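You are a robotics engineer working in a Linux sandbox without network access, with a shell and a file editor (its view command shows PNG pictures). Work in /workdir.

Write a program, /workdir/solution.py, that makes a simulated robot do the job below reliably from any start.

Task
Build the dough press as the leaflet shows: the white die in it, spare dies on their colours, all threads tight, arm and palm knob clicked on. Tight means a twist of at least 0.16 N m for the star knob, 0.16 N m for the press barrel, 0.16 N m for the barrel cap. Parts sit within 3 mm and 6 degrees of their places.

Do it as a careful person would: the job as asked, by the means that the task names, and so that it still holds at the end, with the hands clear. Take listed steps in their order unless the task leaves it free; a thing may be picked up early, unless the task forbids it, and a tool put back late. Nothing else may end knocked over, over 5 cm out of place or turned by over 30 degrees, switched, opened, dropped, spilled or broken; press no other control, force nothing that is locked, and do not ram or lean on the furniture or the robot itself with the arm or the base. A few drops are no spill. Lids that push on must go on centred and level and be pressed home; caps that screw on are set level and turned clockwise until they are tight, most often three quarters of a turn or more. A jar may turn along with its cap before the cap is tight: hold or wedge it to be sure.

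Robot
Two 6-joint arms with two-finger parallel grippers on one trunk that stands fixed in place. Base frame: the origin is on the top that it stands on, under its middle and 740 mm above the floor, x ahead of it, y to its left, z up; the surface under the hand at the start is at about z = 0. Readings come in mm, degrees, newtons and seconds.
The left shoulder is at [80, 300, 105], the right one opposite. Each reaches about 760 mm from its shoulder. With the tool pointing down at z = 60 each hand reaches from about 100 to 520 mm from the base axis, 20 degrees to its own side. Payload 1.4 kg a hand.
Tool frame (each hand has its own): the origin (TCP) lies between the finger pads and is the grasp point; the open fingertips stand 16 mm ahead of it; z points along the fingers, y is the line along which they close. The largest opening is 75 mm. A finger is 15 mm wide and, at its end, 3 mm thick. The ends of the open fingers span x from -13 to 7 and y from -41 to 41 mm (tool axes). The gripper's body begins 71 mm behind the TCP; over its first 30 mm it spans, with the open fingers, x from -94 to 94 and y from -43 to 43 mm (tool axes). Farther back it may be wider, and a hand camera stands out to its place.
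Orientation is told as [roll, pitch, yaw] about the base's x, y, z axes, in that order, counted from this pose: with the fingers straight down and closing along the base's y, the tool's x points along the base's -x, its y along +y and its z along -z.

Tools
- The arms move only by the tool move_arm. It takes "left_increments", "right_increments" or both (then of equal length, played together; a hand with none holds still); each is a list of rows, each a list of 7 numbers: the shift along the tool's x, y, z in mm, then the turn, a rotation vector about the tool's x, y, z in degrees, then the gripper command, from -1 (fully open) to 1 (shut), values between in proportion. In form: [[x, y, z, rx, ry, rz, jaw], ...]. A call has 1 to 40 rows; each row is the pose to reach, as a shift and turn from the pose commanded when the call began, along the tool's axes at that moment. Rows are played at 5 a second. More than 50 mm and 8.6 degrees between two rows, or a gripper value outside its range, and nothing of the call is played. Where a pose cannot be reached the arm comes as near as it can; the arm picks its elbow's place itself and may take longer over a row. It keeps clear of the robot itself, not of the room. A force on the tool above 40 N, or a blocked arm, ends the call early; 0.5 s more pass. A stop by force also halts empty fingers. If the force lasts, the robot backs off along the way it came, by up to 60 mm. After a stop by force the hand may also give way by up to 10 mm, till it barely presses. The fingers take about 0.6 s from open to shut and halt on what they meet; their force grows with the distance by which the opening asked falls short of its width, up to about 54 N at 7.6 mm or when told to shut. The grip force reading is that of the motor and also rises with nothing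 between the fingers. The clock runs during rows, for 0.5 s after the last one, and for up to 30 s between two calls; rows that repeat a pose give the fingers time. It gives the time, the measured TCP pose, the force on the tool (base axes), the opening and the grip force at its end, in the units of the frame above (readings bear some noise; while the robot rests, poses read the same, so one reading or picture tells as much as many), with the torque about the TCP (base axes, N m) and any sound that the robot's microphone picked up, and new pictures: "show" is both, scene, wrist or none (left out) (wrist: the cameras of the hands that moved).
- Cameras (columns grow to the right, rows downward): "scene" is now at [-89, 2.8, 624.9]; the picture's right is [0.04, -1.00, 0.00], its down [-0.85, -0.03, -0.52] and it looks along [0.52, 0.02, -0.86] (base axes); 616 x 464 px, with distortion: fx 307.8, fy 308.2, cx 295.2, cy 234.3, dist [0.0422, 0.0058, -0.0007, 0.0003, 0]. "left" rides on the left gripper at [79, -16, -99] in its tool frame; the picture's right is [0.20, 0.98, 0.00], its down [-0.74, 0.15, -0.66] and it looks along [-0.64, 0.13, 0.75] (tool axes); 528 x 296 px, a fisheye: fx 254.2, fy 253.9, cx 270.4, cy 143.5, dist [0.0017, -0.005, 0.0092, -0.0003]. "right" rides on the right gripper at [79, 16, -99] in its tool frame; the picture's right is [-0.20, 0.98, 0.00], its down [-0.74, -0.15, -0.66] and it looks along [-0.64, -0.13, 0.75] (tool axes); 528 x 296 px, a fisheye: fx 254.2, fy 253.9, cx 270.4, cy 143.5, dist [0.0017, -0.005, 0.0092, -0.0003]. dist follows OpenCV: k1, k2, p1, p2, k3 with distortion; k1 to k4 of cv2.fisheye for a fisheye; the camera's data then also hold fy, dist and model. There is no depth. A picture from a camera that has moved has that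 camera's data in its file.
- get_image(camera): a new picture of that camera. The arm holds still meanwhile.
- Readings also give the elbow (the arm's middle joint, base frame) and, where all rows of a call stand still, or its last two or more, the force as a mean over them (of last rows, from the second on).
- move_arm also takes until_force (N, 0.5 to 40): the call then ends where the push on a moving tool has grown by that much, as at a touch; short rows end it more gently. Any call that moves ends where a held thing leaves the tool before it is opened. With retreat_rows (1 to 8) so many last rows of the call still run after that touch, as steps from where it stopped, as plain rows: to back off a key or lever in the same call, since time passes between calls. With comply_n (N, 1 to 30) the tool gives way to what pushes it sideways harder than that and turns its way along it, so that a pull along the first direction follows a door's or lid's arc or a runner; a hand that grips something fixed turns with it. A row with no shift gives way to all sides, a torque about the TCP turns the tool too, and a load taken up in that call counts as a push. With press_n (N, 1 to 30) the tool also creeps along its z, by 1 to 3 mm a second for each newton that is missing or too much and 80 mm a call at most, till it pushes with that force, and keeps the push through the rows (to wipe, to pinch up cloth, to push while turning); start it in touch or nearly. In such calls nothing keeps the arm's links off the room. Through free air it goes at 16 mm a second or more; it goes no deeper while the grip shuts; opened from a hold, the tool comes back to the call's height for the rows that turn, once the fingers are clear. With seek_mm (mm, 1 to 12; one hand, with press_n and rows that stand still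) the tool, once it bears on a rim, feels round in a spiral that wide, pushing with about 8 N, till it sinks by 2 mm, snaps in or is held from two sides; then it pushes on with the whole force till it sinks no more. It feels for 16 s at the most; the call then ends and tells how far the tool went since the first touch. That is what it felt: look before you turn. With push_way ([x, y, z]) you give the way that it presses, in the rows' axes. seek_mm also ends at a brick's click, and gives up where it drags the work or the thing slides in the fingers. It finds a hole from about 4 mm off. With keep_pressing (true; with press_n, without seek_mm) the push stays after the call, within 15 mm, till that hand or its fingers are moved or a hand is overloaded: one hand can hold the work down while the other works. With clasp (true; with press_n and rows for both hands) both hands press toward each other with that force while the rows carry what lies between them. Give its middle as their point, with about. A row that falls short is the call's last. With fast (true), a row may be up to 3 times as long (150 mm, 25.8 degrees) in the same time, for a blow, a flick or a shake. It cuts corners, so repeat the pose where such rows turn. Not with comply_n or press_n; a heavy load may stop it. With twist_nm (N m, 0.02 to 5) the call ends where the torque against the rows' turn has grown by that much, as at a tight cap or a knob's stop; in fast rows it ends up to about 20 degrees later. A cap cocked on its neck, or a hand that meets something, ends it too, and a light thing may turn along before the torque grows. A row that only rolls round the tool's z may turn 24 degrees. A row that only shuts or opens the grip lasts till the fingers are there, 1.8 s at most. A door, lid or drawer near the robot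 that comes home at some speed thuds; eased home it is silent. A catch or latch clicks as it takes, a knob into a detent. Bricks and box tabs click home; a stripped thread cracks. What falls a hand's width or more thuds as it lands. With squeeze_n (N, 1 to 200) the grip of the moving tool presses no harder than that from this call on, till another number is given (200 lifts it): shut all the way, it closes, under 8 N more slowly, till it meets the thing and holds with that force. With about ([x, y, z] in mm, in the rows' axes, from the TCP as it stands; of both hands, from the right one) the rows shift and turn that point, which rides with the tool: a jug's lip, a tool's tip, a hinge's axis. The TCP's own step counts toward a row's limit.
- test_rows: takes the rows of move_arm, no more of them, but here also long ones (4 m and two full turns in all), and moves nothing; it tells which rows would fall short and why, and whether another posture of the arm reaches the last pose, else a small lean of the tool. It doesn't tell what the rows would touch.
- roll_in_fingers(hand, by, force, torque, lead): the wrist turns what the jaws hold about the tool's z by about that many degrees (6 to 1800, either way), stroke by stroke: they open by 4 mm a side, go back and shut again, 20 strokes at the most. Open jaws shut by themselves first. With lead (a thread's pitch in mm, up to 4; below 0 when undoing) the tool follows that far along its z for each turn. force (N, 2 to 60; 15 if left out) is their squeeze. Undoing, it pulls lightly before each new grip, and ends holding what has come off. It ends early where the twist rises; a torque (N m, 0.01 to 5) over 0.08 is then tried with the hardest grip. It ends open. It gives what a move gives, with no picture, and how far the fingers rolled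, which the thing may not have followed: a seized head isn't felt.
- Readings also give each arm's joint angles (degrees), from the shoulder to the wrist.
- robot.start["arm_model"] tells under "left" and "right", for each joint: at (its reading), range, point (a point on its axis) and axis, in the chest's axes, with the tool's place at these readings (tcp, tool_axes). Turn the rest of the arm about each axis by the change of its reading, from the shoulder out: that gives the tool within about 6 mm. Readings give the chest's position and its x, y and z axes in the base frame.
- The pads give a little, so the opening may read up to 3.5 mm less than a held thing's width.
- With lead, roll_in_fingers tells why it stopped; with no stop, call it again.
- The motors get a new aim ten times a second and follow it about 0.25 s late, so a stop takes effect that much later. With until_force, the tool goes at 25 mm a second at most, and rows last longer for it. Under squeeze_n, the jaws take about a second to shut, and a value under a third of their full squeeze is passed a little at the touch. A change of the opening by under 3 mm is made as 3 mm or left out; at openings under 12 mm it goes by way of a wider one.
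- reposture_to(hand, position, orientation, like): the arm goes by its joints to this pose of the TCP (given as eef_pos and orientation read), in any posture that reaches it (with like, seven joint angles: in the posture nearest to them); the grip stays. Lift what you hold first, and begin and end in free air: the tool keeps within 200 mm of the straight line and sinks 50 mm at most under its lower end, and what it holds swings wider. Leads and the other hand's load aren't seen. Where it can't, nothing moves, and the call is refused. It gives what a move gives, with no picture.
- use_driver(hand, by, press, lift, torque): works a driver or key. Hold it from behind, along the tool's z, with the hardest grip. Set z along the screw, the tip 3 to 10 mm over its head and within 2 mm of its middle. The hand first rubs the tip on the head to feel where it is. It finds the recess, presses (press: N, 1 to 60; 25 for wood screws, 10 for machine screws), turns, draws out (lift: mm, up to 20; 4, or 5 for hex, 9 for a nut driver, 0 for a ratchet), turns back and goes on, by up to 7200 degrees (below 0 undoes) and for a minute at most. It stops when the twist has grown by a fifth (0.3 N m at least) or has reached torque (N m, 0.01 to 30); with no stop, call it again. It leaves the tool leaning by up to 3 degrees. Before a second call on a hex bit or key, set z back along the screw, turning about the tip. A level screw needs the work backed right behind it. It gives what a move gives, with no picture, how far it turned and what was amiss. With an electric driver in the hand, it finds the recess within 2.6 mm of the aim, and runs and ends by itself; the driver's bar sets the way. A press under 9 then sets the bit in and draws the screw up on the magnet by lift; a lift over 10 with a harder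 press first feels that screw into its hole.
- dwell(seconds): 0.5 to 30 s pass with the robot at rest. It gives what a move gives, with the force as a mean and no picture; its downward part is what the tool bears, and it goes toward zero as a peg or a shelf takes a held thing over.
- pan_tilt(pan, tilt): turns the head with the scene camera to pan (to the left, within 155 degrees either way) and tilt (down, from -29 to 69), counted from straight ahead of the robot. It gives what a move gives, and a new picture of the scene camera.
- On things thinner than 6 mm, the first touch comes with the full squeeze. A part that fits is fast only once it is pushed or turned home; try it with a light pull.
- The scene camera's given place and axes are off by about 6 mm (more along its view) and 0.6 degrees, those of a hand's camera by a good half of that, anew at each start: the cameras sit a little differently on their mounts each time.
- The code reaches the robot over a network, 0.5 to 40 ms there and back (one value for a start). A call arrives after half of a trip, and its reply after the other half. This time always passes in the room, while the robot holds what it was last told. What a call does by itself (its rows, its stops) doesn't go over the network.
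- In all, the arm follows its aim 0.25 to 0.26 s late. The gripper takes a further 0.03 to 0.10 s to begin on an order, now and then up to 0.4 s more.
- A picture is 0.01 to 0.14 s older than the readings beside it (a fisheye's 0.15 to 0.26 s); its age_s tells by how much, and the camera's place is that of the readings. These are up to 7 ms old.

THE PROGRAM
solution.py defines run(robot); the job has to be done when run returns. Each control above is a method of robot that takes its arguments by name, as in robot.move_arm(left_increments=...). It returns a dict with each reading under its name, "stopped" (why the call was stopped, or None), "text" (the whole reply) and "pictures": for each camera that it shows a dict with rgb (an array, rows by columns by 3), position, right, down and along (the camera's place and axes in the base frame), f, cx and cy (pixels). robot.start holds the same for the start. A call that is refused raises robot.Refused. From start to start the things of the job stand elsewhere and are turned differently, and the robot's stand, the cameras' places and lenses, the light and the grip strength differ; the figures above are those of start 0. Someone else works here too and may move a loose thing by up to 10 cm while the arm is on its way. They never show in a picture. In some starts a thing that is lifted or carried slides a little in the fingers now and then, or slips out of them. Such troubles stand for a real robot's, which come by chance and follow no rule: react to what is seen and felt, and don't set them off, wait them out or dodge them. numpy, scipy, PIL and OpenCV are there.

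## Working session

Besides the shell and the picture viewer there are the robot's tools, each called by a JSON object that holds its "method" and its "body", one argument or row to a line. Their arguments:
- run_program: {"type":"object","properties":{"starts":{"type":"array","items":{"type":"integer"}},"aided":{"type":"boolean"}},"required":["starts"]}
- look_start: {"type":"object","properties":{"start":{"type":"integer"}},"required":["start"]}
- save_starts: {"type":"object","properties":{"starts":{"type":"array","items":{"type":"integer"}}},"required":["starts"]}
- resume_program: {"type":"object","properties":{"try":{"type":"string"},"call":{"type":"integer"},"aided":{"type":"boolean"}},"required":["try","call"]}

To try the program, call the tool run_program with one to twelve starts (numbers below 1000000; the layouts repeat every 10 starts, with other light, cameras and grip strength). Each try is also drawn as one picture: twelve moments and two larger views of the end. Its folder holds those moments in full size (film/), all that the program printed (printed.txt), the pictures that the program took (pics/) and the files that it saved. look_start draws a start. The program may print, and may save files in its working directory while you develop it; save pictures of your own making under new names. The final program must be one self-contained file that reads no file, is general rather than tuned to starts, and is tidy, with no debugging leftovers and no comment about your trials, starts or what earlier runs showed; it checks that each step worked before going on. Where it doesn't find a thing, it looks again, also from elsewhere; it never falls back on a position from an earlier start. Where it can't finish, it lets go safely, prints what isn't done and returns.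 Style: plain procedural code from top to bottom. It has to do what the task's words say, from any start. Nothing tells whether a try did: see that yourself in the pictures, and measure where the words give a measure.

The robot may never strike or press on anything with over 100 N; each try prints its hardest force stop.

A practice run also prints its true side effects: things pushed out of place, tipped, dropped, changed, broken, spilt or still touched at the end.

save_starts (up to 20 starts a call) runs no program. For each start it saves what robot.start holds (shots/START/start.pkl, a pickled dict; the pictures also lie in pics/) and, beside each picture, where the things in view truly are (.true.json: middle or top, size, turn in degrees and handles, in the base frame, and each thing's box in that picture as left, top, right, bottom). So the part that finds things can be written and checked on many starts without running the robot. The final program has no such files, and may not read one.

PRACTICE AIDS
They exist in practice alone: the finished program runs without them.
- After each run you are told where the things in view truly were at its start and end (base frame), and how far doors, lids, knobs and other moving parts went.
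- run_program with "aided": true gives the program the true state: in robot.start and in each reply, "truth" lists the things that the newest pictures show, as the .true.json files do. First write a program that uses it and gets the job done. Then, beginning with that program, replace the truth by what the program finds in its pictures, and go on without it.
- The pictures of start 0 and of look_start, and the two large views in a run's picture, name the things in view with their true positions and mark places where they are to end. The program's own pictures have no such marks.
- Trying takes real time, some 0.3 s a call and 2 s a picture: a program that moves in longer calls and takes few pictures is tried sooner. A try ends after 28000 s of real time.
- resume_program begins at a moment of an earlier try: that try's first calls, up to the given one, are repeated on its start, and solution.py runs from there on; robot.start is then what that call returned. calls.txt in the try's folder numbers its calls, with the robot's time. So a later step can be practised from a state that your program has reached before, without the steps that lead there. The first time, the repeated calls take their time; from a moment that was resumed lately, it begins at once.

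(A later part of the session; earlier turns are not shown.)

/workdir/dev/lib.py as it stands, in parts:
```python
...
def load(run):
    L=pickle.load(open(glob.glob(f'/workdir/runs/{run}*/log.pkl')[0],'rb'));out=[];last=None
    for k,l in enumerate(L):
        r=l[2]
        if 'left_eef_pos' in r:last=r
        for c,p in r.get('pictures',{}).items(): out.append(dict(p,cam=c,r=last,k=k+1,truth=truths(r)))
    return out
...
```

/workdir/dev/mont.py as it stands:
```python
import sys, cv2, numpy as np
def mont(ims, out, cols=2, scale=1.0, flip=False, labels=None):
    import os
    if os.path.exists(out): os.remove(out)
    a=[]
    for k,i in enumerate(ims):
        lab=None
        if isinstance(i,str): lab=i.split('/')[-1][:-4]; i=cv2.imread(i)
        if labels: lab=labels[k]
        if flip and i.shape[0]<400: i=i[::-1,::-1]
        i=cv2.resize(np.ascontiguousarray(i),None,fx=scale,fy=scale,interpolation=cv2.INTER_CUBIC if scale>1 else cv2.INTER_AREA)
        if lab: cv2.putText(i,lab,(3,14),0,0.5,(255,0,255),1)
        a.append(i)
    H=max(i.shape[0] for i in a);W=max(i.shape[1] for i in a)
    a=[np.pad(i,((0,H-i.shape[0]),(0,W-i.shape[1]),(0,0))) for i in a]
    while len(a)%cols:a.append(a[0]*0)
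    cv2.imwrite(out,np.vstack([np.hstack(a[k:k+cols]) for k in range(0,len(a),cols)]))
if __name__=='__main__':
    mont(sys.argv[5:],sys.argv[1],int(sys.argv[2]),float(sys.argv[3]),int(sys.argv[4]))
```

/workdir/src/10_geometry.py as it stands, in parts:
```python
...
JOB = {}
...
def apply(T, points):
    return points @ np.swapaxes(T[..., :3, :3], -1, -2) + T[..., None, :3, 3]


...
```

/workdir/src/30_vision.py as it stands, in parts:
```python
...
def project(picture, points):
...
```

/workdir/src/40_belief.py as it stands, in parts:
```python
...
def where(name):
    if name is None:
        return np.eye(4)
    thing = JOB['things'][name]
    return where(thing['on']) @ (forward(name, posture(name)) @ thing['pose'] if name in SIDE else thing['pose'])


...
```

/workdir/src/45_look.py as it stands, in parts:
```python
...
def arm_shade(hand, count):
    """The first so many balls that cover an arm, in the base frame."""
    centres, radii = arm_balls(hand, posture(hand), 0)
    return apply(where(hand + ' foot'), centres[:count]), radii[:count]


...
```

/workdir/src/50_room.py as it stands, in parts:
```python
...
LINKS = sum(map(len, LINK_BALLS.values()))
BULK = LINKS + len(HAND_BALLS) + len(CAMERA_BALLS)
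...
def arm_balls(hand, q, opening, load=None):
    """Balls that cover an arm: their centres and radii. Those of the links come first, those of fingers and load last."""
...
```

{"method": "run_program", "body": {
  "starts": [200,201,202,203],
  "aided": true
}}

```text
start 200: the program ran to its end; ended at 116 s after 57 calls; force stops 0; side effects: press die red is still touched; picture: runs/019_start200/film.png
truly, at the start (base frame, mm): dough press stand middle [238.0, 96.0, 60.0], turned -88.0 degrees; green press die middle [331.0, 491.0, 14.0], turned -66.0 degrees; white press die middle [462.0, 448.0, 6.0], turned -173.0 degrees; red press die middle [363.0, 167.0, 6.0], turned -2.0 degrees; blue press die middle [377.0, 312.0, 14.0], turned 180.0 degrees; yellow press die middle [260.0, 379.0, 14.0], turned -180.0 degrees; steel drip cup middle [180.0, 439.0, 25.0], turned -180.0 degrees; cleaning pin middle [183.0, 297.0, 39.0], turned -180.0 degrees; press plunger middle [151.0, -258.0, 66.0], turned -74.0 degrees; press arm middle [333.0, -152.0, 18.0], turned -86.0 degrees; star knob middle [426.0, -310.0, 10.0], turned 154.0 degrees; press barrel middle [245.0, -115.0, 51.0], turned -176.0 degrees; barrel cap middle [194.0, -407.0, 8.0], turned 175.0 degrees; palm knob middle [170.0, -137.0, 25.0], turned -160.0 degrees; die board middle [260.0, 379.0, 15.0], turned -90.0 degrees; dough press leaflet middle [530.0, 125.0, 133.0], turned -90.0 degrees
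truly, at the end (base frame, mm): dough press stand middle [238.0, 96.0, 60.0], turned -88.0 degrees; green press die middle [331.0, 491.0, 14.0], turned -66.0 degrees; white press die middle [462.0, 448.0, 6.0], turned -173.0 degrees; red press die middle [192.0, 196.0, 35.0], turned 110.0 degrees; blue press die middle [377.0, 312.0, 14.0], turned 180.0 degrees; yellow press die middle [260.0, 379.0, 14.0], turned 180.0 degrees; steel drip cup middle [180.0, 439.0, 25.0], turned 180.0 degrees; cleaning pin middle [183.0, 297.0, 39.0], turned 180.0 degrees; press plunger middle [151.0, -258.0, 66.0], turned -74.0 degrees; press arm middle [333.0, -152.0, 18.0], turned -86.0 degrees; press barrel middle [245.0, -115.0, 51.0], turned -176.0 degrees; barrel cap middle [194.0, -407.0, 8.0], turned 175.0 degrees; palm knob middle [170.0, -137.0, 25.0], turned -160.0 degrees; die board middle [260.0, 379.0, 15.0], turned -90.0 degrees; press parts board middle [256.0, -195.0, 4.0], turned -86.0 degrees; dough press leaflet middle [530.0, 125.0, 133.0], turned -90.0 degrees
[27] TROUBLE ('red die',) the left arm stopped: a pose was out of reach
[28] TROUBLE ('left',) it found no way there; nothing moved
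[31] TROUBLE () the left arm stopped: a pose was out of reach
[33] TROUBLE ('red die',) the left arm stopped: a pose was out of reach
[56] TROUBLE ('red die',) the right arm stopped: a pose was out of reach
[57] TROUBLE ('left',) the left arm stopped: a pose was out of reach
[57] m['sag'] + arm['push'], rows + 1)[1:])
    ~~~~^^^^^^^^^^^^^^^^^^^^^^^^^^^^^^^^^^^^^^^^^^^^^^^^^^^^^^^^^^^^^^^^^^^^^^^^^^^^^^^^^^^^^^^^^^^
  File "solution.py", line 1096, in play
    raise RuntimeError('the %s arm stopped: %s' % (hand, halted))
RuntimeError: the left arm stopped: a pose was out of reach

During handling of the above exception, another exception occurred:

Traceback (most recent call last):
  File "solution.py", line 1876, in run
    try: f(robot)
         ~^^^^^^^
  File "solution.py", line 1814, in run
    going = persist(fit_part, to_do[0])
  File "solution.py", line 1791, in persist
    attempt(withdraw, hand)
    ~~~~~~~^^^^^^^^^^^^^^^^
  File "solution.py", line 1924, in attempt
    if DEV['troubles']>DEV.get('most',99): raise Exception('too many troubles')
                                           ^^^^^^^^^^^^^^^^^^^^^^^^^^^^^^^^^^^^
Exception: too many troubles

[57] real 248 s, sim 116 s, cpu 29 s

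start 201: the program ran to its end; ended at 183 s after 100 calls; force stops 0; side effects: press die green is still touched; picture: runs/019_start201/film.png
truly, at the start (base frame, mm): dough press stand middle [233.0, 76.0, 60.0], turned -90.0 degrees; green press die middle [274.0, 502.0, 14.0], turned 163.0 degrees; white press die middle [361.0, 187.0, 6.0], turned -29.0 degrees; red press die middle [349.0, 378.0, 14.0], turned 107.0 degrees; blue press die middle [508.0, 375.0, 7.0], turned -45.0 degrees; yellow press die middle [260.0, 379.0, 14.0], turned -180.0 degrees; steel drip cup middle [417.0, 588.0, 17.0], turned 47.0 degrees; cleaning pin middle [183.0, 297.0, 39.0], turned -180.0 degrees; press plunger middle [368.0, -33.0, 58.0], turned -30.0 degrees; press arm middle [283.0, -128.0, 18.0], turned -13.0 degrees; star knob middle [1.0, -123.0, 10.0], turned 173.0 degrees; press barrel middle [398.0, -435.0, 29.0], turned -47.0 degrees; palm knob middle [92.0, -57.0, 17.0], turned -101.0 degrees; die board middle [260.0, 379.0, 15.0], turned -90.0 degrees; press parts board middle [260.0, -206.0, 4.0], turned -90.0 degrees; dough press leaflet middle [529.0, 97.0, 133.0], turned -89.0 degrees
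truly, at the end (base frame, mm): dough press stand middle [233.0, 76.0, 60.0], turned -90.0 degrees; green press die middle [192.0, 42.0, 37.0], turned 42.0 degrees; white press die middle [361.0, 187.0, 6.0], turned -29.0 degrees; red press die middle [192.0, 175.0, 18.0], turned -44.0 degrees; blue press die middle [508.0, 375.0, 7.0], turned -45.0 degrees; yellow press die middle [191.0, 109.0, 18.0], turned 30.0 degrees; steel drip cup middle [417.0, 588.0, 17.0], turned 47.0 degrees; cleaning pin middle [183.0, 297.0, 39.0], turned 180.0 degrees; press plunger middle [368.0, -33.0, 58.0], turned -30.0 degrees; press arm middle [283.0, -128.0, 18.0], turned -13.0 degrees; star knob middle [1.0, -123.0, 10.0], turned 173.0 degrees; press barrel middle [398.0, -435.0, 29.0], turned -47.0 degrees; barrel cap middle [159.0, -403.0, 8.0], turned -2.0 degrees; palm knob middle [92.0, -57.0, 17.0], turned -101.0 degrees; press parts board middle [260.0, -206.0, 4.0], turned -90.0 degrees; dough press leaflet middle [529.0, 97.0, 133.0], turned -89.0 degrees
[53] TROUBLE ('yellow die',) the right arm stopped: a pose was out of reach
[64] TROUBLE ('yellow die',) the right arm stopped: a pose was out of reach
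[65] TROUBLE ('left',) the left arm stopped: a pose was out of reach
[70] TROUBLE () the left arm stopped: a pose was out of reach
[72] TROUBLE ('left',) the left arm stopped: a pose was out of reach
[100] TROUBLE ('green die',) the right arm stopped: a pose was out of reach
[100] ^^^^^^^^^
  File "solution.py", line 1125, in steer
    reply = play(hand, [*commands] + [commands[-1]] * rest, **options)
  File "solution.py", line 1096, in play
    raise RuntimeError('the %s arm stopped: %s' % (hand, halted))
RuntimeError: the right arm stopped: a pose was out of reach

During handling of the above exception, another exception occurred:

Traceback (most recent call last):
  File "solution.py", line 1876, in run
    try: f(robot)
         ~^^^^^^^
  File "solution.py", line 1814, in run
    going = persist(fit_part, to_do[0])
  File "solution.py", line 1787, in persist
    if attempt(action, *arguments):
       ~~~~~~~^^^^^^^^^^^^^^^^^^^^
  File "solution.py", line 1924, in attempt
    if DEV['troubles']>DEV.get('most',99): raise Exception('too many troubles')
                                           ^^^^^^^^^^^^^^^^^^^^^^^^^^^^^^^^^^^^
Exception: too many troubles

[100] real 388 s, sim 183 s, cpu 44 s

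start 202: the program ran to its end; ended at 1360 s after 758 calls; force stops 0; side effects: none; picture: runs/019_start202/film.png
truly, at the start (base frame, mm): dough press stand middle [282.0, 236.0, 60.0], turned -90.0 degrees; green press die middle [417.0, 593.0, 14.0], turned 107.0 degrees; white press die middle [414.0, 258.0, 6.0], turned 117.0 degrees; red press die middle [435.0, 426.0, 13.0], turned -138.0 degrees; blue press die middle [357.0, 679.0, 14.0], turned 100.0 degrees; yellow press die middle [311.0, 554.0, 14.0], turned -179.0 degrees; steel drip cup middle [230.0, 613.0, 25.0], turned -179.0 degrees; cleaning pin middle [235.0, 472.0, 39.0], turned -179.0 degrees; press plunger middle [492.0, -34.0, 58.0], turned -36.0 degrees; press arm middle [434.0, 90.0, 16.0], turned 89.0 degrees; star knob middle [195.0, -32.0, 18.0], turned -20.0 degrees; press barrel middle [365.0, -61.0, 37.0], turned -166.0 degrees; barrel cap middle [377.0, -242.0, 8.0], turned -129.0 degrees; palm knob middle [427.0, -135.0, 25.0], turned -170.0 degrees; dough press leaflet middle [586.0, 248.0, 133.0], turned -90.0 degrees; press parts board middle [310.0, -56.0, 4.0], turned -90.0 degrees
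truly, at the end (base frame, mm): dough press stand middle [282.0, 236.0, 60.0], turned -91.0 degrees; green press die middle [239.0, 204.0, 18.0], turned 125.0 degrees; red press die middle [243.0, 336.0, 18.0], turned 162.0 degrees; blue press die middle [239.0, 138.0, 18.0], turned 35.0 degrees; yellow press die middle [241.0, 270.0, 18.0], turned 39.0 degrees; steel drip cup middle [317.0, 205.0, 29.0], turned 89.0 degrees; cleaning pin middle [325.0, 124.0, 48.0], turned 99.0 degrees; press plunger middle [319.0, 206.0, 180.0], turned -6.0 degrees; press arm middle [319.0, 242.0, 105.0], turned -91.0 degrees; star knob middle [320.0, 295.0, 117.0], turned 38.0 degrees; press barrel middle [318.0, 205.0, 150.0], turned -178.0 degrees; barrel cap middle [318.0, 205.0, 188.0], turned -60.0 degrees; palm knob middle [319.0, 206.0, 240.0], turned -141.0 degrees
[37] TROUBLE ('red die',) the red die is not in its place
[151] TROUBLE ('blue die',) the blue die is not in its place
[167] TROUBLE ('blue die',) missed the blue die
[289] TROUBLE ('press arm',) the press arm cannot be seated with this grip
[435] TROUBLE ('star knob',) the left arm stopped: stopped in row 19 (left hand): the held thing left the tool; the commanded pose is now the measured one
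the dough press is built
[758] real 2547 s, sim 1360 s, cpu 150 s

start 203: the program ran to its end; ended at 598 s after 398 calls; force stops 0; side effects: none; picture: runs/019_start203/film.png
truly, at the start (base frame, mm): dough press stand middle [283.0, 92.0, 60.0], turned -88.0 degrees; green press die middle [593.0, 360.0, 7.0], turned -98.0 degrees; white press die middle [513.0, 376.0, 6.0], turned -136.0 degrees; red press die middle [412.0, 139.0, 6.0], turned -67.0 degrees; blue press die middle [325.0, 604.0, 6.0], turned 25.0 degrees; yellow press die middle [310.0, 379.0, 14.0], turned -180.0 degrees; steel drip cup middle [309.0, 470.0, 25.0], turned 27.0 degrees; cleaning pin middle [233.0, 297.0, 39.0], turned -180.0 degrees; press plunger middle [222.0, -165.0, 66.0], turned -56.0 degrees; press arm middle [337.0, -149.0, 18.0], turned -67.0 degrees; star knob middle [198.0, -239.0, 18.0], turned -86.0 degrees; press barrel middle [286.0, -414.0, 29.0], turned 22.0 degrees; barrel cap middle [544.0, -305.0, 8.0], turned -142.0 degrees; palm knob middle [497.0, -195.0, 17.0], turned 1.0 degrees; die board middle [310.0, 379.0, 15.0], turned -90.0 degrees; press parts board middle [310.0, -206.0, 4.0], turned -90.0 degrees
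truly, at the end (base frame, mm): dough press stand middle [284.0, 92.0, 60.0], turned -87.0 degrees; green press die middle [243.0, 58.0, 18.0], turned 95.0 degrees; red press die middle [238.0, 189.0, 18.0], turned -153.0 degrees; blue press die middle [247.0, -9.0, 18.0], turned 23.0 degrees; yellow press die middle [241.0, 123.0, 18.0], turned 63.0 degrees; steel drip cup middle [309.0, 470.0, 25.0], turned 27.0 degrees; cleaning pin middle [233.0, 297.0, 39.0], turned 180.0 degrees; press plunger middle [222.0, -165.0, 66.0], turned -56.0 degrees; press arm middle [337.0, -149.0, 18.0], turned -67.0 degrees; star knob middle [198.0, -239.0, 18.0], turned -86.0 degrees; press barrel middle [286.0, -414.0, 29.0], turned 22.0 degrees; barrel cap middle [544.0, -305.0, 8.0], turned -142.0 degrees; palm knob middle [497.0, -195.0, 17.0], turned 1.0 degrees; press parts board middle [310.0, -206.0, 4.0], turned -90.0 degrees; dough press leaflet middle [575.0, 66.0, 133.0], turned -94.0 degrees; die board middle [310.0, 379.0, 15.0], turned -90.0 degrees
[82] TROUBLE ('red die',) the red die does not go in
[148] TROUBLE ('red die',) the red die does not go in
[228] TROUBLE ('red die',) the red die does not go in
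[312] TROUBLE ('green die',) a pose is beyond the left arm
[360] TROUBLE ('blue die',) the blue die is not in its place
[398] TROUBLE ('blue die',) the blue die is not in its place
[398] _part
    check_seat(name)
    ~~~~~~~~~~^^^^^^
  File "solution.py", line 1909, in g
    r=f(*a,**k);log('<<',name,*w,show(r));return r
  File "solution.py", line 1738, in check_seat
    raise RuntimeError('the %s is not in its place' % name)
RuntimeError: the blue die is not in its place

During handling of the above exception, another exception occurred:

Traceback (most recent call last):
  File "solution.py", line 1876, in run
    try: f(robot)
         ~^^^^^^^
  File "solution.py", line 1814, in run
    going = persist(fit_part, to_do[0])
  File "solution.py", line 1787, in persist
    if attempt(action, *arguments):
       ~~~~~~~^^^^^^^^^^^^^^^^^^^^
  File "solution.py", line 1924, in attempt
    if DEV['troubles']>DEV.get('most',99): raise Exception('too many troubles')
                                           ^^^^^^^^^^^^^^^^^^^^^^^^^^^^^^^^^^^^
Exception: too many troubles

[398] real 1185 s, sim 598 s, cpu 115 s
```

```bash
cd /workdir/runs; cut -c1-420 019_start200/log.txt | head -90
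```

```text
[0 0s] spot left left  True m 0.86 n 96 s 1.4 d [ 3.  -1.   2.  -0.   0.2  0.3] 
[0 0s] spot right right True m 0.94 n 96 s 2.3 d [-3.1  3.5 -2.3 -0.1  0.1 -0.2] 
[0 0s] SCAN scene camera {'stand': array([237.4, 101.7,  64.3])}
[0 0s] SCAN scene camera {'leaflet': array([503.5, 134.9, 132.7]), 'left board': array([257.5, 381.9,   8. ]), 'right board': array([ 256.1, -185.8,    7.9])}
[0 0s] >> survey
[1 3s]    repo l 0  [397.7 293.3 115.5] e [ 1. 25. 76. 79. 89.  1.] F [-0.4, 0.1, -0.2] [-0.02, 0.02, 0.02] op 75.0 
[2 6s]    move l 10 {'fast': True} [350.3 304.1 511.9] e [ -0. -36.  95.  16.  90.  -0.] F [0.8, -2.2, 5.8] [-0.05, 0.13, 0.0] op 75.0 
[3 6s]    repo r 0  [ 397.5 -294.1  123.2] e [ 1. 25. 74. 82. 89.  1.] F [0.0, 0.4, -0.5] [0.03, 0.0, -0.01] op 75.0 
[4 9s]    move r 10 {'fast': True} [ 347.8 -305.5  513.9] e [ -0. -36.  94.  17.  91.  -0.] F [0.6, 2.0, 4.6] [0.05, 0.15, -0.02] op 75.0 
[5 10s]    pan_ r 0 {'pan': 25.0, 'tilt': 58.0} [ 348.2 -303.6  514.3] e [ -0. -36.  94.  16.  91.  -0.] F [0.8, 2.2, 4.1] [0.02, 0.14, 0.0] op 75.0 
[5 10s] spot stand scene True m 0.82 n 865 s 3.5 d [-0.8 -0.9 -1.2  0.1  0.1  0. ] err [-2.8  2.7 -0.1] tilt 0/0
[5 10s] SCAN scene camera {'red die': [-3.0, 3.0], 'yellow die': [-4.0, 1.0], 'green die': [-4.0, 2.0], 'blue die': [-1.0, 3.0], 'cleaning pin': [-2.0, 2.0], 'drip cup': [-3.0, 1.0], 'press arm': [-2.0, 3.0], 'star knob': [-1.0, 5.0], 'white die': [-3.0, 3.0], 'barrel': [-3.0, 2.0], 'plunger': [-1.0, 3.0], 'barrel cap': [-0.0, 4.0], 'palm knob': [-1.0, 3.0]}
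[6 19s]    pan_ r 0 {'pan': 3.6969148204333298, 'tilt': 57.0} [ 348.8 -304.4  513.6] e [ -1. -36.  94.  16.  90.  -0.] F [-0.7, 1.7, 2.8] [0.04, 0.12, -0.02] op 75.0 
[6 19s] spot stand scene True m 0.84 n 863 s 1.4 d [-0.1  0.3 -0.4  0.  -0.   0. ] err [-2.   2.6 -0.1] tilt 0/0
[6 19s] << survey 
[6 19s] >> calibrate right
[6 19s] >> watch right . . . 260
[7 24s]    move r 16 {'fast': True} [149.9 -41.4 110.6] e [ 74. -13. 120.  50. 106.  42.] F [1.3, 0.1, 2.4] [0.05, 0.08, 0.08] op 75.0 
[7 24s] << watch right . . . 260 True
[8 24s] spot stand right True m 0.82 n 703 s 1.9 d [-6.9  1.2 12.9 -1.5  3.7 -3.5] err [-2.2  1.2 -0.1] tilt 0/0
[8 24s] spot right board right True m 0.74 n 57 s 6.7 d [-1.  -3.2 -0.6  0.2  0.1  0.5] err [-1.2  0.4 -0.1] tilt 0/0
[8 24s] >> watch right . . right camera 200
[9 27s]    move r 9 {'fast': True} [139.4 151.3 101.2] e [ 86.  12. 103.  33. 120. 108.] F [1.5, -6.8, -2.4] [-0.1, 0.09, 0.1] op 75.0 
[9 27s] << watch right . . right camera 200 True
[10 27s] spot stand right True m 0.82 n 548 s 1.2 d [-2.  -0.1 -0.7  0.1  0.2 -0.1] err [-0.2 -0.8 -0. ] tilt 0/0
[10 27s] spot right board right True m 0.93 n 17 s 0.1 d [-0.3  0.  -0.1  0.  -0.  -0. ] err [-1.4 -0.7 -0.1] tilt 0/0
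[10 27s] << calibrate right 
[10 27s] >> calibrate left
[11 31s]    move r 15 {'fast': True} [ 347.3 -296.4  518.1] e [  1. -37.  94.  15.  90.   6.] F [-0.8, 2.4, -4.2] [0.09, 0.12, -0.01] op 75.0 
[11 31s] >> watch left . . . 260
[12 34s]    move l 13 {'fast': True} [198.  215.7 143.6] e [  1. -22. 122.  77.  67.  23.] F [-0.6, 1.3, 3.1] [0.12, -0.1, -0.03] op 75.0 
[12 34s] << watch left . . . 260 True
[13 34s] spot stand left  True m 0.83 n 481 s 0.6 d [-6.3 -2.  -5.8 -0.6  1.7  1. ] err [-0.5 -1.1 -0. ] tilt 0/0
[13 34s] spot left board left  True m 0.76 n 98 s 2.5 d [ 1.6  1.2 -0.3  0.   0.1 -0.2] err [-0.1 -2.1 -0.1] tilt 0/0
[13 34s] >> watch left . . left camera 200
[14 38s]    move l 10 {'fast': True} [191.4   5.7  74.1] e [ 72.   8. 107.  62. 118.  92.] F [-0.6, 5.7, -2.1] [0.04, 0.13, -0.06] op 75.0 
[14 38s] << watch left . . left camera 200 True
[15 38s] spot stand left  True m 0.83 n 650 s 1.2 d [ 5.  -2.1  0.4  0.1 -1.   0.3] err [-2.  -0.7  0. ] tilt 0/0
[15 38s] spot left board left  True m 0.82 n 77 s 2.1 d [-0.9 -0.6 -1.1 -0.1 -0.1  0.1] 
[15 38s] << calibrate left 
[16 38s] spot stand scene True m 0.84 n 333 s 0.4 d [ 0.   0.1 -0.1 -0.  -0.   0. ] err [-1.9 -0.5  0.1] tilt 0/0
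[16 38s] >> fit_part red die
[16 38s] SNAP red die
[16 38s] >> plan red die
[16 38s] << plan red die ('left', 0, 46, None)
[16 38s] >> grasp red die left .
[17 43s]    move l 12 {'fast': True} [362.1 168.1  41.9] e [ 17.  14. 107.  58.  92.  93.] F [0.4, -1.6, 3.2] [0.08, 0.04, 0.1] op 75.0 
[18 43s] spot red die left  True m 0.75 n 70 s 1.0 d [ 0.1  1.3 -1.6 -1.3 -0.1 -0.1] err [-1.7  0.5 -1.1] tilt 1/0
[19 44s]    move l 3 {'fast': False} [362.8 169.5  31. ] e [ 16.  15. 109.  55.  90.  92.] F [-0.4, -1.5, 2.4] [0.07, 0.07, 0.03] op 66.0 
[20 46s]    move l 5 {'fast': False} [360.6 166.3  16.9] e [ 16.  16. 111.  52.  90.  92.] F [-0.5, -0.1, 2.8] [0.08, 0.12, 0.05] op 66.0 
[21 47s]    move l 1 {'fast': False, 'squeeze_n': 200} [361.1 166.7  17.4] e [ 16.  16. 111.  52.  90.  92.] F [0.2, 0.9, 3.9] [0.16, 0.06, 0.01] op 44.0 
[21 47s] << grasp red die left . True
[22 48s]    move l 5 {'fast': False} [362.5 167.4  44.8] e [ 16.  14. 107.  58.  90.  92.] F [-0.3, -0.2, -4.2] [0.05, -0.04, 0.06] op 44.0 
[22 48s] >> line_up red die left
[23 55s]    move l 20 {'fast': True} [191.9 193.9  48.9] e [ 54. -20. 139.  61.  92. -78.] F [0.1, 1.3, 2.3] [-0.09, 0.0, 0.08] op 44.0 
[23 55s] >> watch right . . left camera
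[24 59s]    move r 17 {'fast': True} [141.6  40.4 100.7] e [ 75. -11. 126.  20.  85.   3.] F [2.6, -0.2, 2.6] [-0.07, 0.12, 0.0] op 75.0 
[24 59s] << watch right . . left camera True
[25 59s] spot stand left  True m 0.77 n 347 s 1.1 d [-0.7  0.3  0.2 -0.4 -0.1  0.2] err [-2.  -0.3  0.2] tilt 0/0
[25 59s] spot red die left  True m 0.68 n 59 s 0.1 d [-0.2 -0.3 -0.3 -0.8  0.2 -0. ] err [-1.6 -0.  -0.5] tilt 0/1
[26 59s] spot stand right True m 0.81 n 646 s 1.3 d [-0.   0.9  0.2  0.2  0.  -0.4] err [-2.5 -0.7  0.2] tilt 0/0
[26 59s] spot red die right True m 0.85 n 41 s 0.9 d [-0.1 -0.  -0.3  0.7  0.  -0. ] err [-1.9 -0.4 -0.7] tilt 0/1
[26 59s]   == STUDY red die [ 0.6  0.2 17.2] tilt [-0.3 -0.1] sd [0.34, 0.48, 0.39] red die c=[193.0, 193.0, 36.0] yaw 150.0 tilt 1 (call 26)
[26 59s] << line_up red die left 240.0
[26 59s] >> feel_in red die left 240.0 4 1.3
[27 61s]    move l 6 {'fast': False} [192.  193.   45.3] e [ 54. -20. 139.  61.  92. -78.] F [1.0, -0.3, 2.8] [0.07, 0.1, 0.07] op 44.0 left hand out of reach, approached as far as the arm can: row 2 (row 2: the arm would meet the other arm; short by 4.0 mm and 0.0 degrees)
[27 61s] TROUBLE ('red die',) the left arm stopped: a pose was out of reach
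[27 61s] >> withdraw left
[28 61s] TROUBLE ('left',) it found no way there; nothing moved
[28 61s] >> withdraw right
[29 62s]    move r 1 {'fast': False} [143.2  39.3 101.5] e [ 75. -11. 126.  20.  85.   3.] F [0.9, -1.0, -0.6] [0.01, 0.03, 0.03] op 75.0 
[30 62s]    move r 1 {'fast': False, 'squeeze_n': 200} [143.1  39.4 101.1] e [ 75. -11. 126.  20.  85.   3.] F [0.5, -1.7, -1.4] [0.02, 0.0, -0.02] op 75.0 
[30 62s] << withdraw right 
[30 62s] >> survey
[31 65s]    move l 17 {'fast': True} [191.4 192.8  45.2] e [ 55. -20. 139.  61.  92. -78.] F [1.7, 1.2, -1.6] [-0.01, 0.06, 0.0] op 44.0 left hand out of reach, approached as far as the arm can: row 1 (row 1: the arm would meet the other arm; short by 20.0 mm and 3.0 degrees)
[31 65s] TROUBLE () the left arm stopped: a pose was out of reach
[31 65s] >> fit_part red die
[31 65s] SNAP red die
[31 65s] >> line_up red die left
[32 66s]    repo l 0  [191.5 192.9  45.1] e [ 54. -20. 139.  61.  91. -78.] F [0.6, 0.5, -1.3] [0.0, 0.01, 0.02] op 44.0 
[33 67s]    move l 9 {'fast': True} [191.6 192.9  45.2] e [ 55. -20. 139.  61.  92. -78.] F [1.2, 0.8, -0.4] [-0.02, 0.03, -0.01] op 44.0 left hand out of reach, approached as far as the arm can: row 1 (row 1: the arm would meet the other arm; short by 10.0 mm and 5.0 degrees)
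[33 67s] TROUBLE ('red die',) the left arm stopped: a pose was out of reach
[33 67s] >> withdraw left
[34 68s]    repo l 0  [191.5 193.   45.1] e [ 54. -20. 139.  61.  91. -78.] F [0.4, -0.2, -0.4] [-0.03, 0.01, -0.03] op 44.0 
[35 68s]    move l 1 {'fast': False} [191.7 193.3  45.1] e [ 54. -20. 139.  61.  91. -78.] F [-1.2, 0.8, -1.5] [-0.01, 0.0, 0.01] op 44.0 
[36 70s]    move l 4 {'fast': False} [191.3 193.6  56.7] e [ 54. -21. 137.  64.  91. -78.] F [0.3, -0.3, -3.8] [-0.06, -0.09, -0.01] op 44.0 
[36 70s]       want [ 0.6 -0.1 23.9] got [ 0.3 -0.3 25.1] tilt [0.1 0.1] f 0 lead [-0.  -0.5 -1.   0.4 -0.  -0. ]
[36 70s] << withdraw left 
[36 70s] >> withdraw right
[37 70s]    move r 1 {'fast': False} [142.9  39.7 101.5] e [ 75. -11. 126.  20.  85.   3.] F [0.5, 0.2, -0.6] [0.0, -0.03, 0.01] op 75.0 
```

```bash
cd /workdir/runs; grep -h "out of reach, appr\|stopped in row\|leant\|touch" 019_start20*/log.txt | cut -c1-60,130-420; ls 019_start200 | head -50
```

```text
[27 61s]    move l 6 {'fast': False} [192.  193.   45.3] e [p 44.0 left hand out of reach, approached as far as the arm can: row 2 (row 2: the arm would meet the other arm; short by 4.0 mm and 0.0 degrees)
[31 65s]    move l 17 {'fast': True} [191.4 192.8  45.2] e [op 44.0 left hand out of reach, approached as far as the arm can: row 1 (row 1: the arm would meet the other arm; short by 20.0 mm and 3.0 degrees)
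[33 67s]    move l 9 {'fast': True} [191.6 192.9  45.2] e [  op 44.0 left hand out of reach, approached as far as the arm can: row 1 (row 1: the arm would meet the other arm; short by 10.0 mm and 5.0 degrees)
[56 115s]    move r 18 {'fast': True} [186.6  18.5 127. ] e ] op 75.0 right hand out of reach, approached as far as the arm can: row 14 (row 14: the arm would meet the other arm; short by 14.0 mm and 3.0 degrees)
[57 116s]    move l 1 {'fast': False} [189.6 194.3  46.9] e op 44.3 left hand out of reach, approached as far as the arm can: row 1 (row 1: the arm would meet the other arm; short by 6.0 mm and 1.0 degrees)
[53 103s]    move r 16 {'fast': True} [218.5 -81.8 103.7] e 31] op 72.5 right hand out of reach, approached as far as the arm can: row 12 (row 12: the arm would meet the other arm; short by 5.0 mm and 1.0 degrees) / the left forearm leant on something, up to 22 N
[54 104s]    move l 1 {'fast': True} [146.2 161.9  60.3] e [ op 44.2 the left forearm leant on something, up to 22 N
[55 105s]    move l 4 {'fast': False} [148.5 162.4  71.8] e 05] op 44.2 the left forearm leant on something, up to 18 N
[64 131s]    move r 16 {'fast': True} [145.9 -44.5  98.6] e 8] op 74.9 right hand out of reach, approached as far as the arm can: row 13 (row 13: the arm would meet the other arm; short by 4.0 mm and 1.0 degrees)
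[65 132s]    move l 1 {'fast': False} [191.3 106.4  49.7] e ] op 44.2 left hand out of reach, approached as far as the arm can: row 1 (row 1: the arm would meet the other arm; short by 9.0 mm and 2.0 degrees)
[70 137s]    move l 16 {'fast': True} [191.3 106.6  49.4] e ] op 44.2 left hand out of reach, approached as far as the arm can: row 1 (row 1: the arm would meet the other arm; short by 32.0 mm and 9.0 degrees)
[72 140s]    move l 23 {'fast': True} [191.2 106.6  49.5] e 01] op 44.2 left hand out of reach, approached as far as the arm can: row 1 (row 1: the arm would meet the other arm; short by 34.0 mm and 7.0 degrees)
[100 183s]    move r 15 {'fast': True} [ 229.1 -116.9  106.2 -0.11] op 74.9 right hand out of reach, approached as far as the arm can: row 12 (row 12: the arm would meet the other arm; short by 20.0 mm and 5.0 degrees)
[387 638s]    move l 30 {'fast': False, 'twist_nm': 0.25} [3, 2.1] [0.27, 0.18, -0.16] op 35.3 stopped in row 30 (left hand): the torque grew by the amount asked; the commanded pose is now the measured one
[399 663s]    move l 30 {'fast': False, 'twist_nm': 0.25} [38, 2.1] [0.29, 0.52, -0.25] op 34.6 stopped in row 29 (left hand): the torque grew by the amount asked; the commanded pose is now the measured one
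[411 685s]    move l 30 {'fast': False, 'twist_nm': 0.25} [3 [-0.38, 0.41, -0.16] op 35.3 stopped in row 19 (left hand): the torque grew by the amount asked; the commanded pose is now the measured one
[423 701s]    move l 30 {'fast': False, 'twist_nm': 0.25} [3] [-0.19, -0.22, -0.11] op 35.6 stopped in row 5 (left hand): the torque grew by the amount asked; the commanded pose is now the measured one
[435 720s]    move l 30 {'fast': True, 'twist_nm': 0.25} [34 [-0.05, -0.06, -0.05] op 0.0 stopped in row 19 (left hand): the held thing left the tool; the commanded pose is now the measured one
[435 720s] TROUBLE ('star knob',) the left arm stopped: stopd pose is now the measured one
[467 790s]    move l 33 {'fast': False, 'twist_nm': 0.25} [3] [-0.08, -0.03, -0.41] op 34.9 stopped in row 7 (left hand): the torque grew by the amount asked; the commanded pose is now the measured one
[583 1044s]    move l 28 {'fast': False, 'twist_nm': 0.25} [] [-0.1, -0.12, -0.22] op 52.2 stopped in row 25 (left hand): the torque grew by the amount asked; the commanded pose is now the measured one
[699 1284s]    move l 21 {'fast': False, 'twist_nm': 0.25} [] [0.02, 0.04, -0.3] op 59.4 stopped in row 13 (left hand): the torque grew by the amount asked; the commanded pose is now the measured one
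[711 1297s]    move l 21 {'fast': False, 'twist_nm': 0.25} [4] [-0.37, -0.18, -0.38] op 59.8 stopped in row 3 (left hand): the torque grew by the amount asked; the commanded pose is now the measured one
calls.txt
film
film.png
log.txt
pics
printed.txt
snap016.pkl
snap031.pkl
snap048.pkl
solution.py
steers.pkl
v000.jpg
v000.pkl
v005.jpg
v005.pkl
v006.jpg
v006.pkl
v008.jpg
v008.pkl
v010.jpg
v010.pkl
v013.jpg
v013.pkl
v015.jpg
v015.pkl
v016.jpg
v016.pkl
v018.jpg
v018.pkl
v025.jpg
v025.pkl
v026.jpg
v026.pkl
v041.jpg
v041.pkl
v042.jpg
v042.pkl
v044.jpg
v044.pkl
v050.jpg
v050.pkl
```

```bash
cd /workdir/runs; for s in 200 201 202 203; do grep "SNAP\|TROUBLE" 019_start$s/log.txt | tr '\n' ';' | cut -c1-1500; echo; done
```

```text
[16 38s] SNAP red die;[27 61s] TROUBLE ('red die',) the left arm stopped: a pose was out of reach;[28 61s] TROUBLE ('left',) it found no way there; nothing moved;[31 65s] TROUBLE () the left arm stopped: a pose was out of reach;[31 65s] SNAP red die;[33 67s] TROUBLE ('red die',) the left arm stopped: a pose was out of reach;[48 97s] SNAP red die;[56 115s] TROUBLE ('red die',) the right arm stopped: a pose was out of reach;[57 116s] TROUBLE ('left',) the left arm stopped: a pose was out of reach;

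[16 41s] SNAP red die;[42 77s] SNAP yellow die;[53 103s] TROUBLE ('yellow die',) the right arm stopped: a pose was out of reach;[62 121s] SNAP yellow die;[64 131s] TROUBLE ('yellow die',) the right arm stopped: a pose was out of reach;[65 132s] TROUBLE ('left',) the left arm stopped: a pose was out of reach;[70 137s] TROUBLE () the left arm stopped: a pose was out of reach;[72 140s] TROUBLE ('left',) the left arm stopped: a pose was out of reach;[72 140s] SNAP yellow die;[91 158s] SNAP green die;[100 183s] TROUBLE ('green die',) the right arm stopped: a pose was out of reach;

[16 38s] SNAP red die;[37 67s] TROUBLE ('red die',) the red die is not in its place;[46 84s] SNAP red die;[71 117s] SNAP yellow die;[98 157s] SNAP green die;[125 196s] SNAP blue die;[151 237s] TROUBLE ('blue die',) the blue die is not in its place;[160 252s] SNAP blue die;[167 268s] TROUBLE ('blue die',) missed the blue die;[173 279s] SNAP blue die;[200 313s] SNAP cleaning pin;[234 359s] SNAP drip cup;[260 398s] SNAP press arm;[289 448s] TROUBLE ('press arm',) the press arm cannot be seated with this grip;[295 459s] SNAP press arm;[330 506s] SNAP star knob;[435 720s] TROUBLE ('star knob',) the left arm stopped: stopped in row 19 (left hand): the held thing left the tool; the commanded pose is now the measured one;[442 731s] SNAP star knob;[481 804s] SNAP white die;[514 852s] SNAP barrel;[596 1057s] SNAP plunger;[625 1101s] SNAP barrel cap;[724 1309s] SNAP palm knob;

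[16 39s] SNAP red die;[82 122s] TROUBLE ('red die',) the red die does not go in;[90 139s] SNAP red die;[148 210s] TROUBLE ('red die',) the red die does not go in;[162 238s] SNAP red die;[228 318s] TROUBLE ('red die',) the red die does not go in;[242 346s] SNAP red die;[265 375s] SNAP yellow die;[294 418s] SNAP green die;[312 465s] TROUBLE ('green die',) a pose is beyond the left arm;[317 477s] SNAP green die;[335 499s] SNAP blue die;[360 542s] TROUBLE ('blue die',) the blue die is not in its place;[369 559s] SNAP blue die;[398 598s] TROUBLE ('blue die',) the blue die is not in its place;
```

```bash
cd /workdir/runs; grep -n "^\[5[0-5] \|^\[6[2-5] \|^\[9[89] \|^\[100 " 019_start201/log.txt | grep move | cut -c1-130; grep "^\[5[4-7] " 019_start200/log.txt | grep move | cut -c1-130; cd ../dev; cat > t15.py <<'EOF'
from lib import *
def gaps(ql,qr,n=3):
    a,ra=arm_balls('left',np.array(ql,float),44);b,rb=arm_balls('right',np.array(qr,float),75)
    d=norm(a[:,None]-b[None],axis=-1)-ra[:,None]-rb[None]
    for k in np.argsort(d.ravel())[:n]: i,j=np.unravel_index(k,d.shape);print('  ',i,j,round(d[i,j]),a[i].round(),b[j].round())
gaps([54,-20,139,61,92,-78],[75,-11,126,20,85,3])
EOF
python3 t15.py
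```

```text
117:[50 92s]    move l 1 {'fast': False, 'squeeze_n': 200} [261.4 376.9  28.3] e [-20.   3. 124.  54.  92.  -0.] F [-0.6, 1.2, 0.2
119:[51 94s]    move l 5 {'fast': False} [261.7 376.7  57.5] e [-20.   1. 120.  61.  92.  -0.] F [-0.9, 0.5, -4.2] [-0.02, -0.07, 
121:[52 100s]    move l 18 {'fast': True} [190.2 104.   50.5] e [ 61.   2. 120.  59.  91. -30.] F [1.1, -0.1, 2.3] [0.01, 0.08, 0.
123:[53 103s]    move r 16 {'fast': True} [218.5 -81.8 103.7] e [ 57. -31. 140.  26.  92.  -2.] F [20.3, -16.3, 3.1] [1.79, 1.94, 
126:[54 104s]    move l 1 {'fast': True} [146.2 161.9  60.3] e [ 65.   2. 122.  73.  91. -31.] F [-6.4, 1.6, 1.7] [0.59, 0.31, -0.
127:[55 105s]    move l 4 {'fast': False} [148.5 162.4  71.8] e [ 65.   1. 120.  76.  91. -31.] F [0.0, 1.9, -4.4] [-0.07, -0.01, 
145:[63 127s]    move l 18 {'fast': True} [189.9 105.5  49.6] e [ 64.  -2. 123.  58.  91. -57.] F [1.3, -0.2, 2.3] [-0.01, -0.09, 
147:[64 131s]    move r 16 {'fast': True} [145.9 -44.5  98.6] e [ 67. -30. 140.  26.  79.  -6.] F [1.6, -0.3, 4.3] [-0.09, 0.06, -
150:[65 132s]    move l 1 {'fast': False} [191.3 106.4  49.7] e [ 64.  -2. 124.  58.  91. -57.] F [0.8, 0.8, 1.5] [-0.01, -0.06, 0
227:[98 174s]    move l 5 {'fast': False} [275.2 495.8  53.1] e [-42.   8. 112.  53.  96.  22.] F [-1.2, -0.6, -3.4] [0.03, -0.1, 
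229:[99 180s]    move l 20 {'fast': True} [186.8  41.9  50.2] e [ 62.  15. 105.  61.  91.   6.] F [0.7, 0.9, 2.7] [-0.01, -0.05, -
231:[100 183s]    move r 15 {'fast': True} [ 229.1 -116.9  106.2] e [ 30. -20. 129.  50.  50. -60.] F [1.3, -0.7, 1.7] [-0.05, -0.
[54 105s]    move l 5 {'fast': False} [275.3 293.5  54.6] e [ -7.   7. 116.  66.  86.  29.] F [0.2, 0.8, -3.3] [0.08, -0.11, -0.09
[55 111s]    move l 18 {'fast': True} [189.4 193.2  47.1] e [ 65. -20. 141.  61. 101. -77.] F [1.0, 0.7, 2.9] [0.07, -0.03, 0.03] 
[56 115s]    move r 18 {'fast': True} [186.6  18.5 127. ] e [ 61. -12. 120.  29.  71. -11.] F [1.7, 1.0, 2.9] [-0.12, 0.04, -0.08]
[57 116s]    move l 1 {'fast': False} [189.6 194.3  46.9] e [ 65. -21. 141.  61. 101. -77.] F [0.5, 0.7, 2.3] [0.05, -0.02, 0.1] o
   21 45 41 [207. 105. 133.] [178.  44. 132.]
   21 43 43 [207. 105. 133.] [177.  47. 116.]
   21 47 45 [207. 105. 133.] [182.  37. 151.]
```

View /workdir/runs/019_start201/film.png

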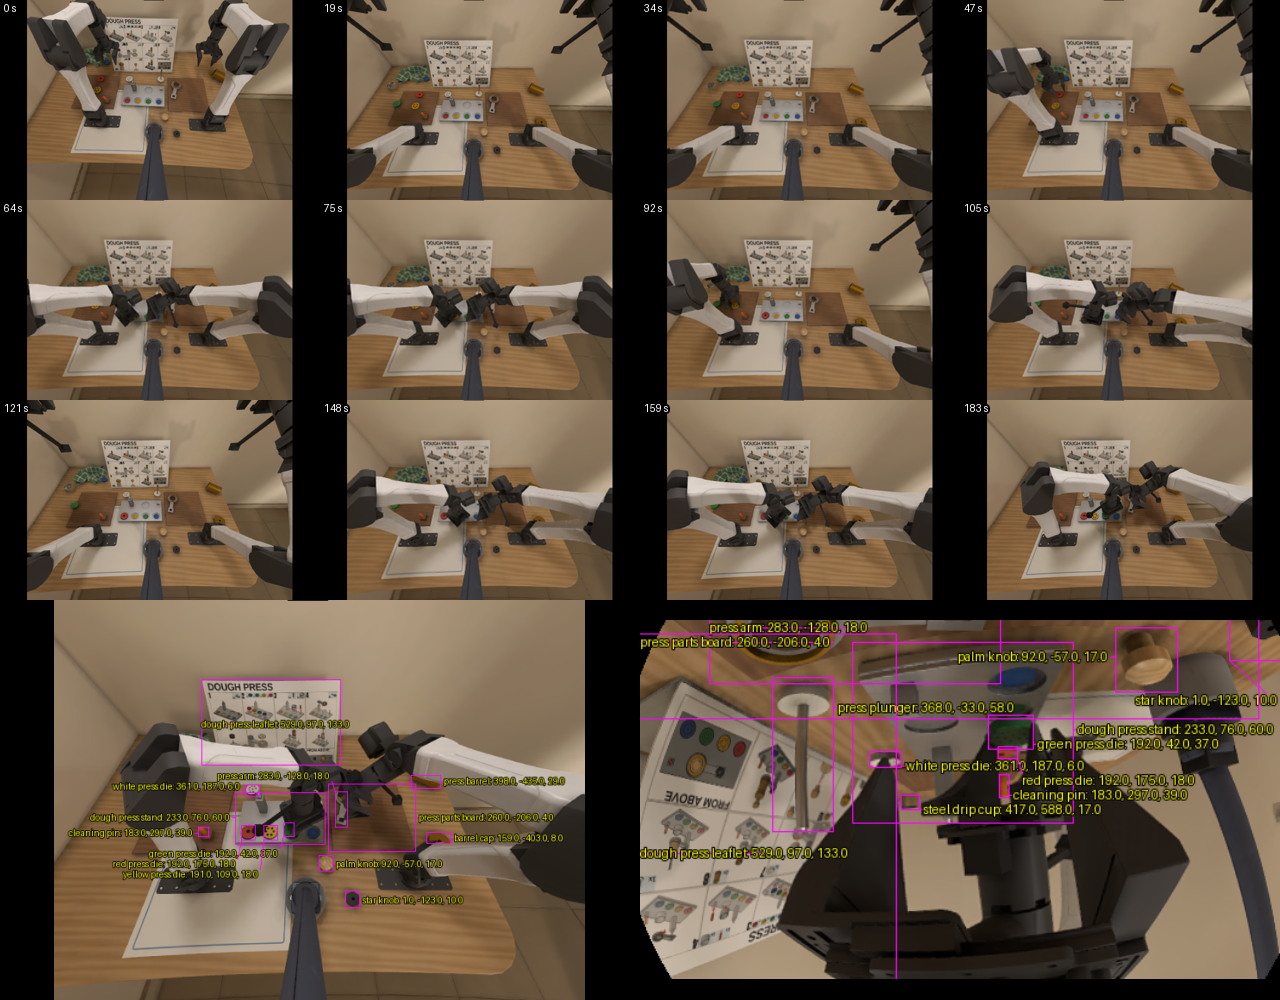

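```bash
cd /workdir/dev; cat >> t15.py <<'EOF'
print('contact');gaps([61,2,120,59,91,-30],[57,-31,140,26,92,-2])
print('201/64');gaps([64,-2,123,58,91,-57],[67,-30,140,26,79,-6])
print('201/100');gaps([62,15,105,61,91,6],[30,-20,129,50,50,-60])
print('200/56');gaps([65,-20,141,61,101,-77],[61,-12,120,29,71,-11])
print(LINKS,BULK)
EOF
python3 t15.py; cd ../runs/019_start201; ls film; grep "^\[5[2-5] " log.txt | cut -c1-500
```

```text
   21 45 41 [207. 105. 133.] [178.  44. 132.]
   21 43 43 [207. 105. 133.] [177.  47. 116.]
   21 47 45 [207. 105. 133.] [182.  37. 151.]
contact
   15 36 60 [190.  40. 135.] [178. -49. 146.]
   15 34 61 [190.  40. 135.] [185. -46. 126.]
   15 32 63 [190.  40. 135.] [187. -45. 111.]
201/64
   21 47 51 [226.  24. 142.] [187. -46. 143.]
   21 45 53 [226.  24. 142.] [183. -40. 123.]
   21 50 58 [226.  24. 142.] [191. -54. 175.]
201/100
   18 34 50 [165. -39. 134.] [ 189. -110.  132.]
   18 32 51 [165. -39. 134.] [ 190. -108.  116.]
   18 36 53 [165. -39. 134.] [ 186. -116.  152.]
200/56
   21 30 38 [176.  93. 124.] [149.  41. 142.]
   21 29 42 [176.  93. 124.] [148.  35. 136.]
   21 32 44 [176.  93. 124.] [150.  39. 154.]
13 29
00_0s.png
01_19s.png
02_34s.png
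03_47s.png
04_64s.png
05_75s.png
06_92s.png
07_105s.png
08_121s.png
09_148s.png
10_159s.png
11_183s.png
[52 100s]    move l 18 {'fast': True} [190.2 104.   50.5] e [ 61.   2. 120.  59.  91. -30.] F [1.1, -0.1, 2.3] [0.01, 0.08, 0.07] op 44.2 
[52 100s] >> watch right . . left camera
[53 103s]    move r 16 {'fast': True} [218.5 -81.8 103.7] e [ 57. -31. 140.  26.  92.  -2.] F [20.3, -16.3, 3.1] [1.79, 1.94, -0.31] op 72.5 right hand out of reach, approached as far as the arm can: row 12 (row 12: the arm would meet the other arm; short by 5.0 mm and 1.0 degrees) / the left forearm leant on something, up to 22 N
[53 103s] TROUBLE ('yellow die',) the right arm stopped: a pose was out of reach
[53 103s] >> withdraw left
[54 104s]    move l 1 {'fast': True} [146.2 161.9  60.3] e [ 65.   2. 122.  73.  91. -31.] F [-6.4, 1.6, 1.7] [0.59, 0.31, -0.03] op 44.2 the left forearm leant on something, up to 22 N
[55 105s]    move l 4 {'fast': False} [148.5 162.4  71.8] e [ 65.   1. 120.  76.  91. -31.] F [0.0, 1.9, -4.4] [-0.07, -0.01, -0.05] op 44.2 the left forearm leant on something, up to 18 N
[55 105s] << withdraw left 
[55 105s] >> withdraw right
```

```bash
cd /workdir/dev; cat > t16.py <<'EOF'
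from lib import *
def over(f,k=3,box=None):
    J,R,P,T=pickle.load(open(f,'rb'));JOB.update(J);JOB['reading']=R
    im=cv2.resize(np.ascontiguousarray(P['rgb'][...,::-1]),None,fx=k,fy=k,interpolation=cv2.INTER_CUBIC);im=(255*(im/255.)**.55).astype(np.uint8);E=inv(where(P['camera']))
    for h,col in (('left',(0,255,0)),('right',(255,0,255))):
        if P['camera'].startswith(h): continue
        c,r=arm_shade(h,BULK);c=apply(E,c);u=project(P,c)
        for a,b,d in zip(u,r,c):
            if d[2]>50: cv2.circle(im,tuple(((a+.5)*k).astype(int).tolist()),int(k*b*P['f']/(norm(d) if P['model']=='fisheye' else d[2])),col,1)
    return im[::-1,::-1] if P['model']=='fisheye' else im
if __name__=='__main__': cv2.imwrite('../pics/o.png',np.vstack([over(f,2) for f in sys.argv[1:]]))
EOF
grep -l "scene camera" /dev/null; python3 - <<'EOF'
import pickle,glob
for f in sorted(glob.glob('/workdir/runs/019_start202/v*.pkl')):
    J,R,P,T=pickle.load(open(f,'rb'))
    if P['camera']=='scene camera': print(f[-8:],J['left']['motors'].round(),J['right']['motors'].round())
EOF
```

```text
v000.pkl [ 1. 25. 74. 81. 89.  1.] [ 1. 25. 76. 80. 89.  1.]
v005.pkl [ -0. -36.  95.  16.  90.  -0.] [ -0. -36.  95.  16.  90.  -0.]
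v006.pkl [ -0. -36.  95.  16.  90.  -0.] [ -0. -36.  95.  16.  90.  -0.]
v016.pkl [ 50. -11. 125.  58. 116.  78.] [  1. -36.  95.  14.  91.   1.]
v045.pkl [  1. -36.  94.  16.  91.  -1.] [  1. -35.  95.  14.  90.   1.]
v046.pkl [  1. -36.  94.  16.  91.  -1.] [  1. -36.  95.  14.  90.   1.]
v071.pkl [-25.  -7. 128.  65.  86.  54.] [73. 23. 91. 22. 83. -1.]
v098.pkl [ 22. -15. 133.  63.  89. -74.] [ 71.   9. 107.  20.  82.  -4.]
v125.pkl [ 30.  -2. 122.  61.  91. -12.] [ 51.  10. 105.  35.  56. -42.]
v159.pkl [  0. -35.  93.  17.  91.  -1.] [ -0. -36.  95.  13.  89.   1.]
v160.pkl [ -0. -35.  93.  17.  91.  -1.] [ -0. -36.  95.  13.  89.   1.]
v172.pkl [ -0. -36.  94.  16.  91.  -1.] [ -0. -36.  94.  13.  89.   1.]
v173.pkl [ -0. -36.  94.  17.  91.  -1.] [ -0. -36.  94.  13.  89.   1.]
v200.pkl [ 35.  18. 103.  72.  86.  18.] [ 60. -17. 132.  23.  75. -12.]
v234.pkl [33. 11. 95. 66. 89. -3.] [ 42.  -6. 118.  31.  64. -26.]
v260.pkl [ 22.  12. 102.  67.  90. -10.] [ 63.   3. 115.  18.  84.  -0.]
v294.pkl [  0. -36.  93.  16.  92.  -1.] [  1. -36.  94.  14.  90.   1.]
v295.pkl [  0. -36.  93.  16.  92.  -1.] [  1. -36.  94.  14.  90.   1.]
v330.pkl [ -7.  -2. 103.  80.  92.  81.] [ 76.   6. 121. -16. 104.  52.]
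v441.pkl [ -1. -36.  94.  16.  89.  -1.] [  1. -36.  96.  13.  90.   1.]
v442.pkl [ -1. -36.  94.  16.  89.  -1.] [  1. -36.  96.  13.  90.   1.]
v481.pkl [ 2. -2. 98. 76. 90. -1.] [ 40.  51.  45.  63.  23. -24.]
v514.pkl [  36.   -6.  104.   79.  100. -106.] [ 37.   3. 121.   5.  36.  13.]
v596.pkl [ 41. -38. 120.  57. 120.  29.] [ 44.  22.  83.  37.  43. -42.]
v625.pkl [ 23. -28. 103.  64.  96.   4.] [39. 24. 75. 39. 29. -1.]
v724.pkl [ 35. -22. 102.  70. 117.  37.] [ 37.   5.  95.  37.  45. -85.]
v756.pkl [ 22. -20.  88.  74.  93.   4.] [39. 28. 61. 51. 29. -2.]
```

```bash
cd /workdir/dev; python3 t16.py ../runs/019_start202/v200.pkl; python3 - <<'EOF'
from t16 import *
R='../runs/019_start202/'
ims=[over(R+'v%03d.pkl'%n,3)[250:900,450:1350] for n in (200,234,260,481)]
cv2.imwrite('../pics/o.png',np.vstack([np.hstack(ims[:2]),np.hstack(ims[2:])]))
EOF
```

```text
(no output)
```

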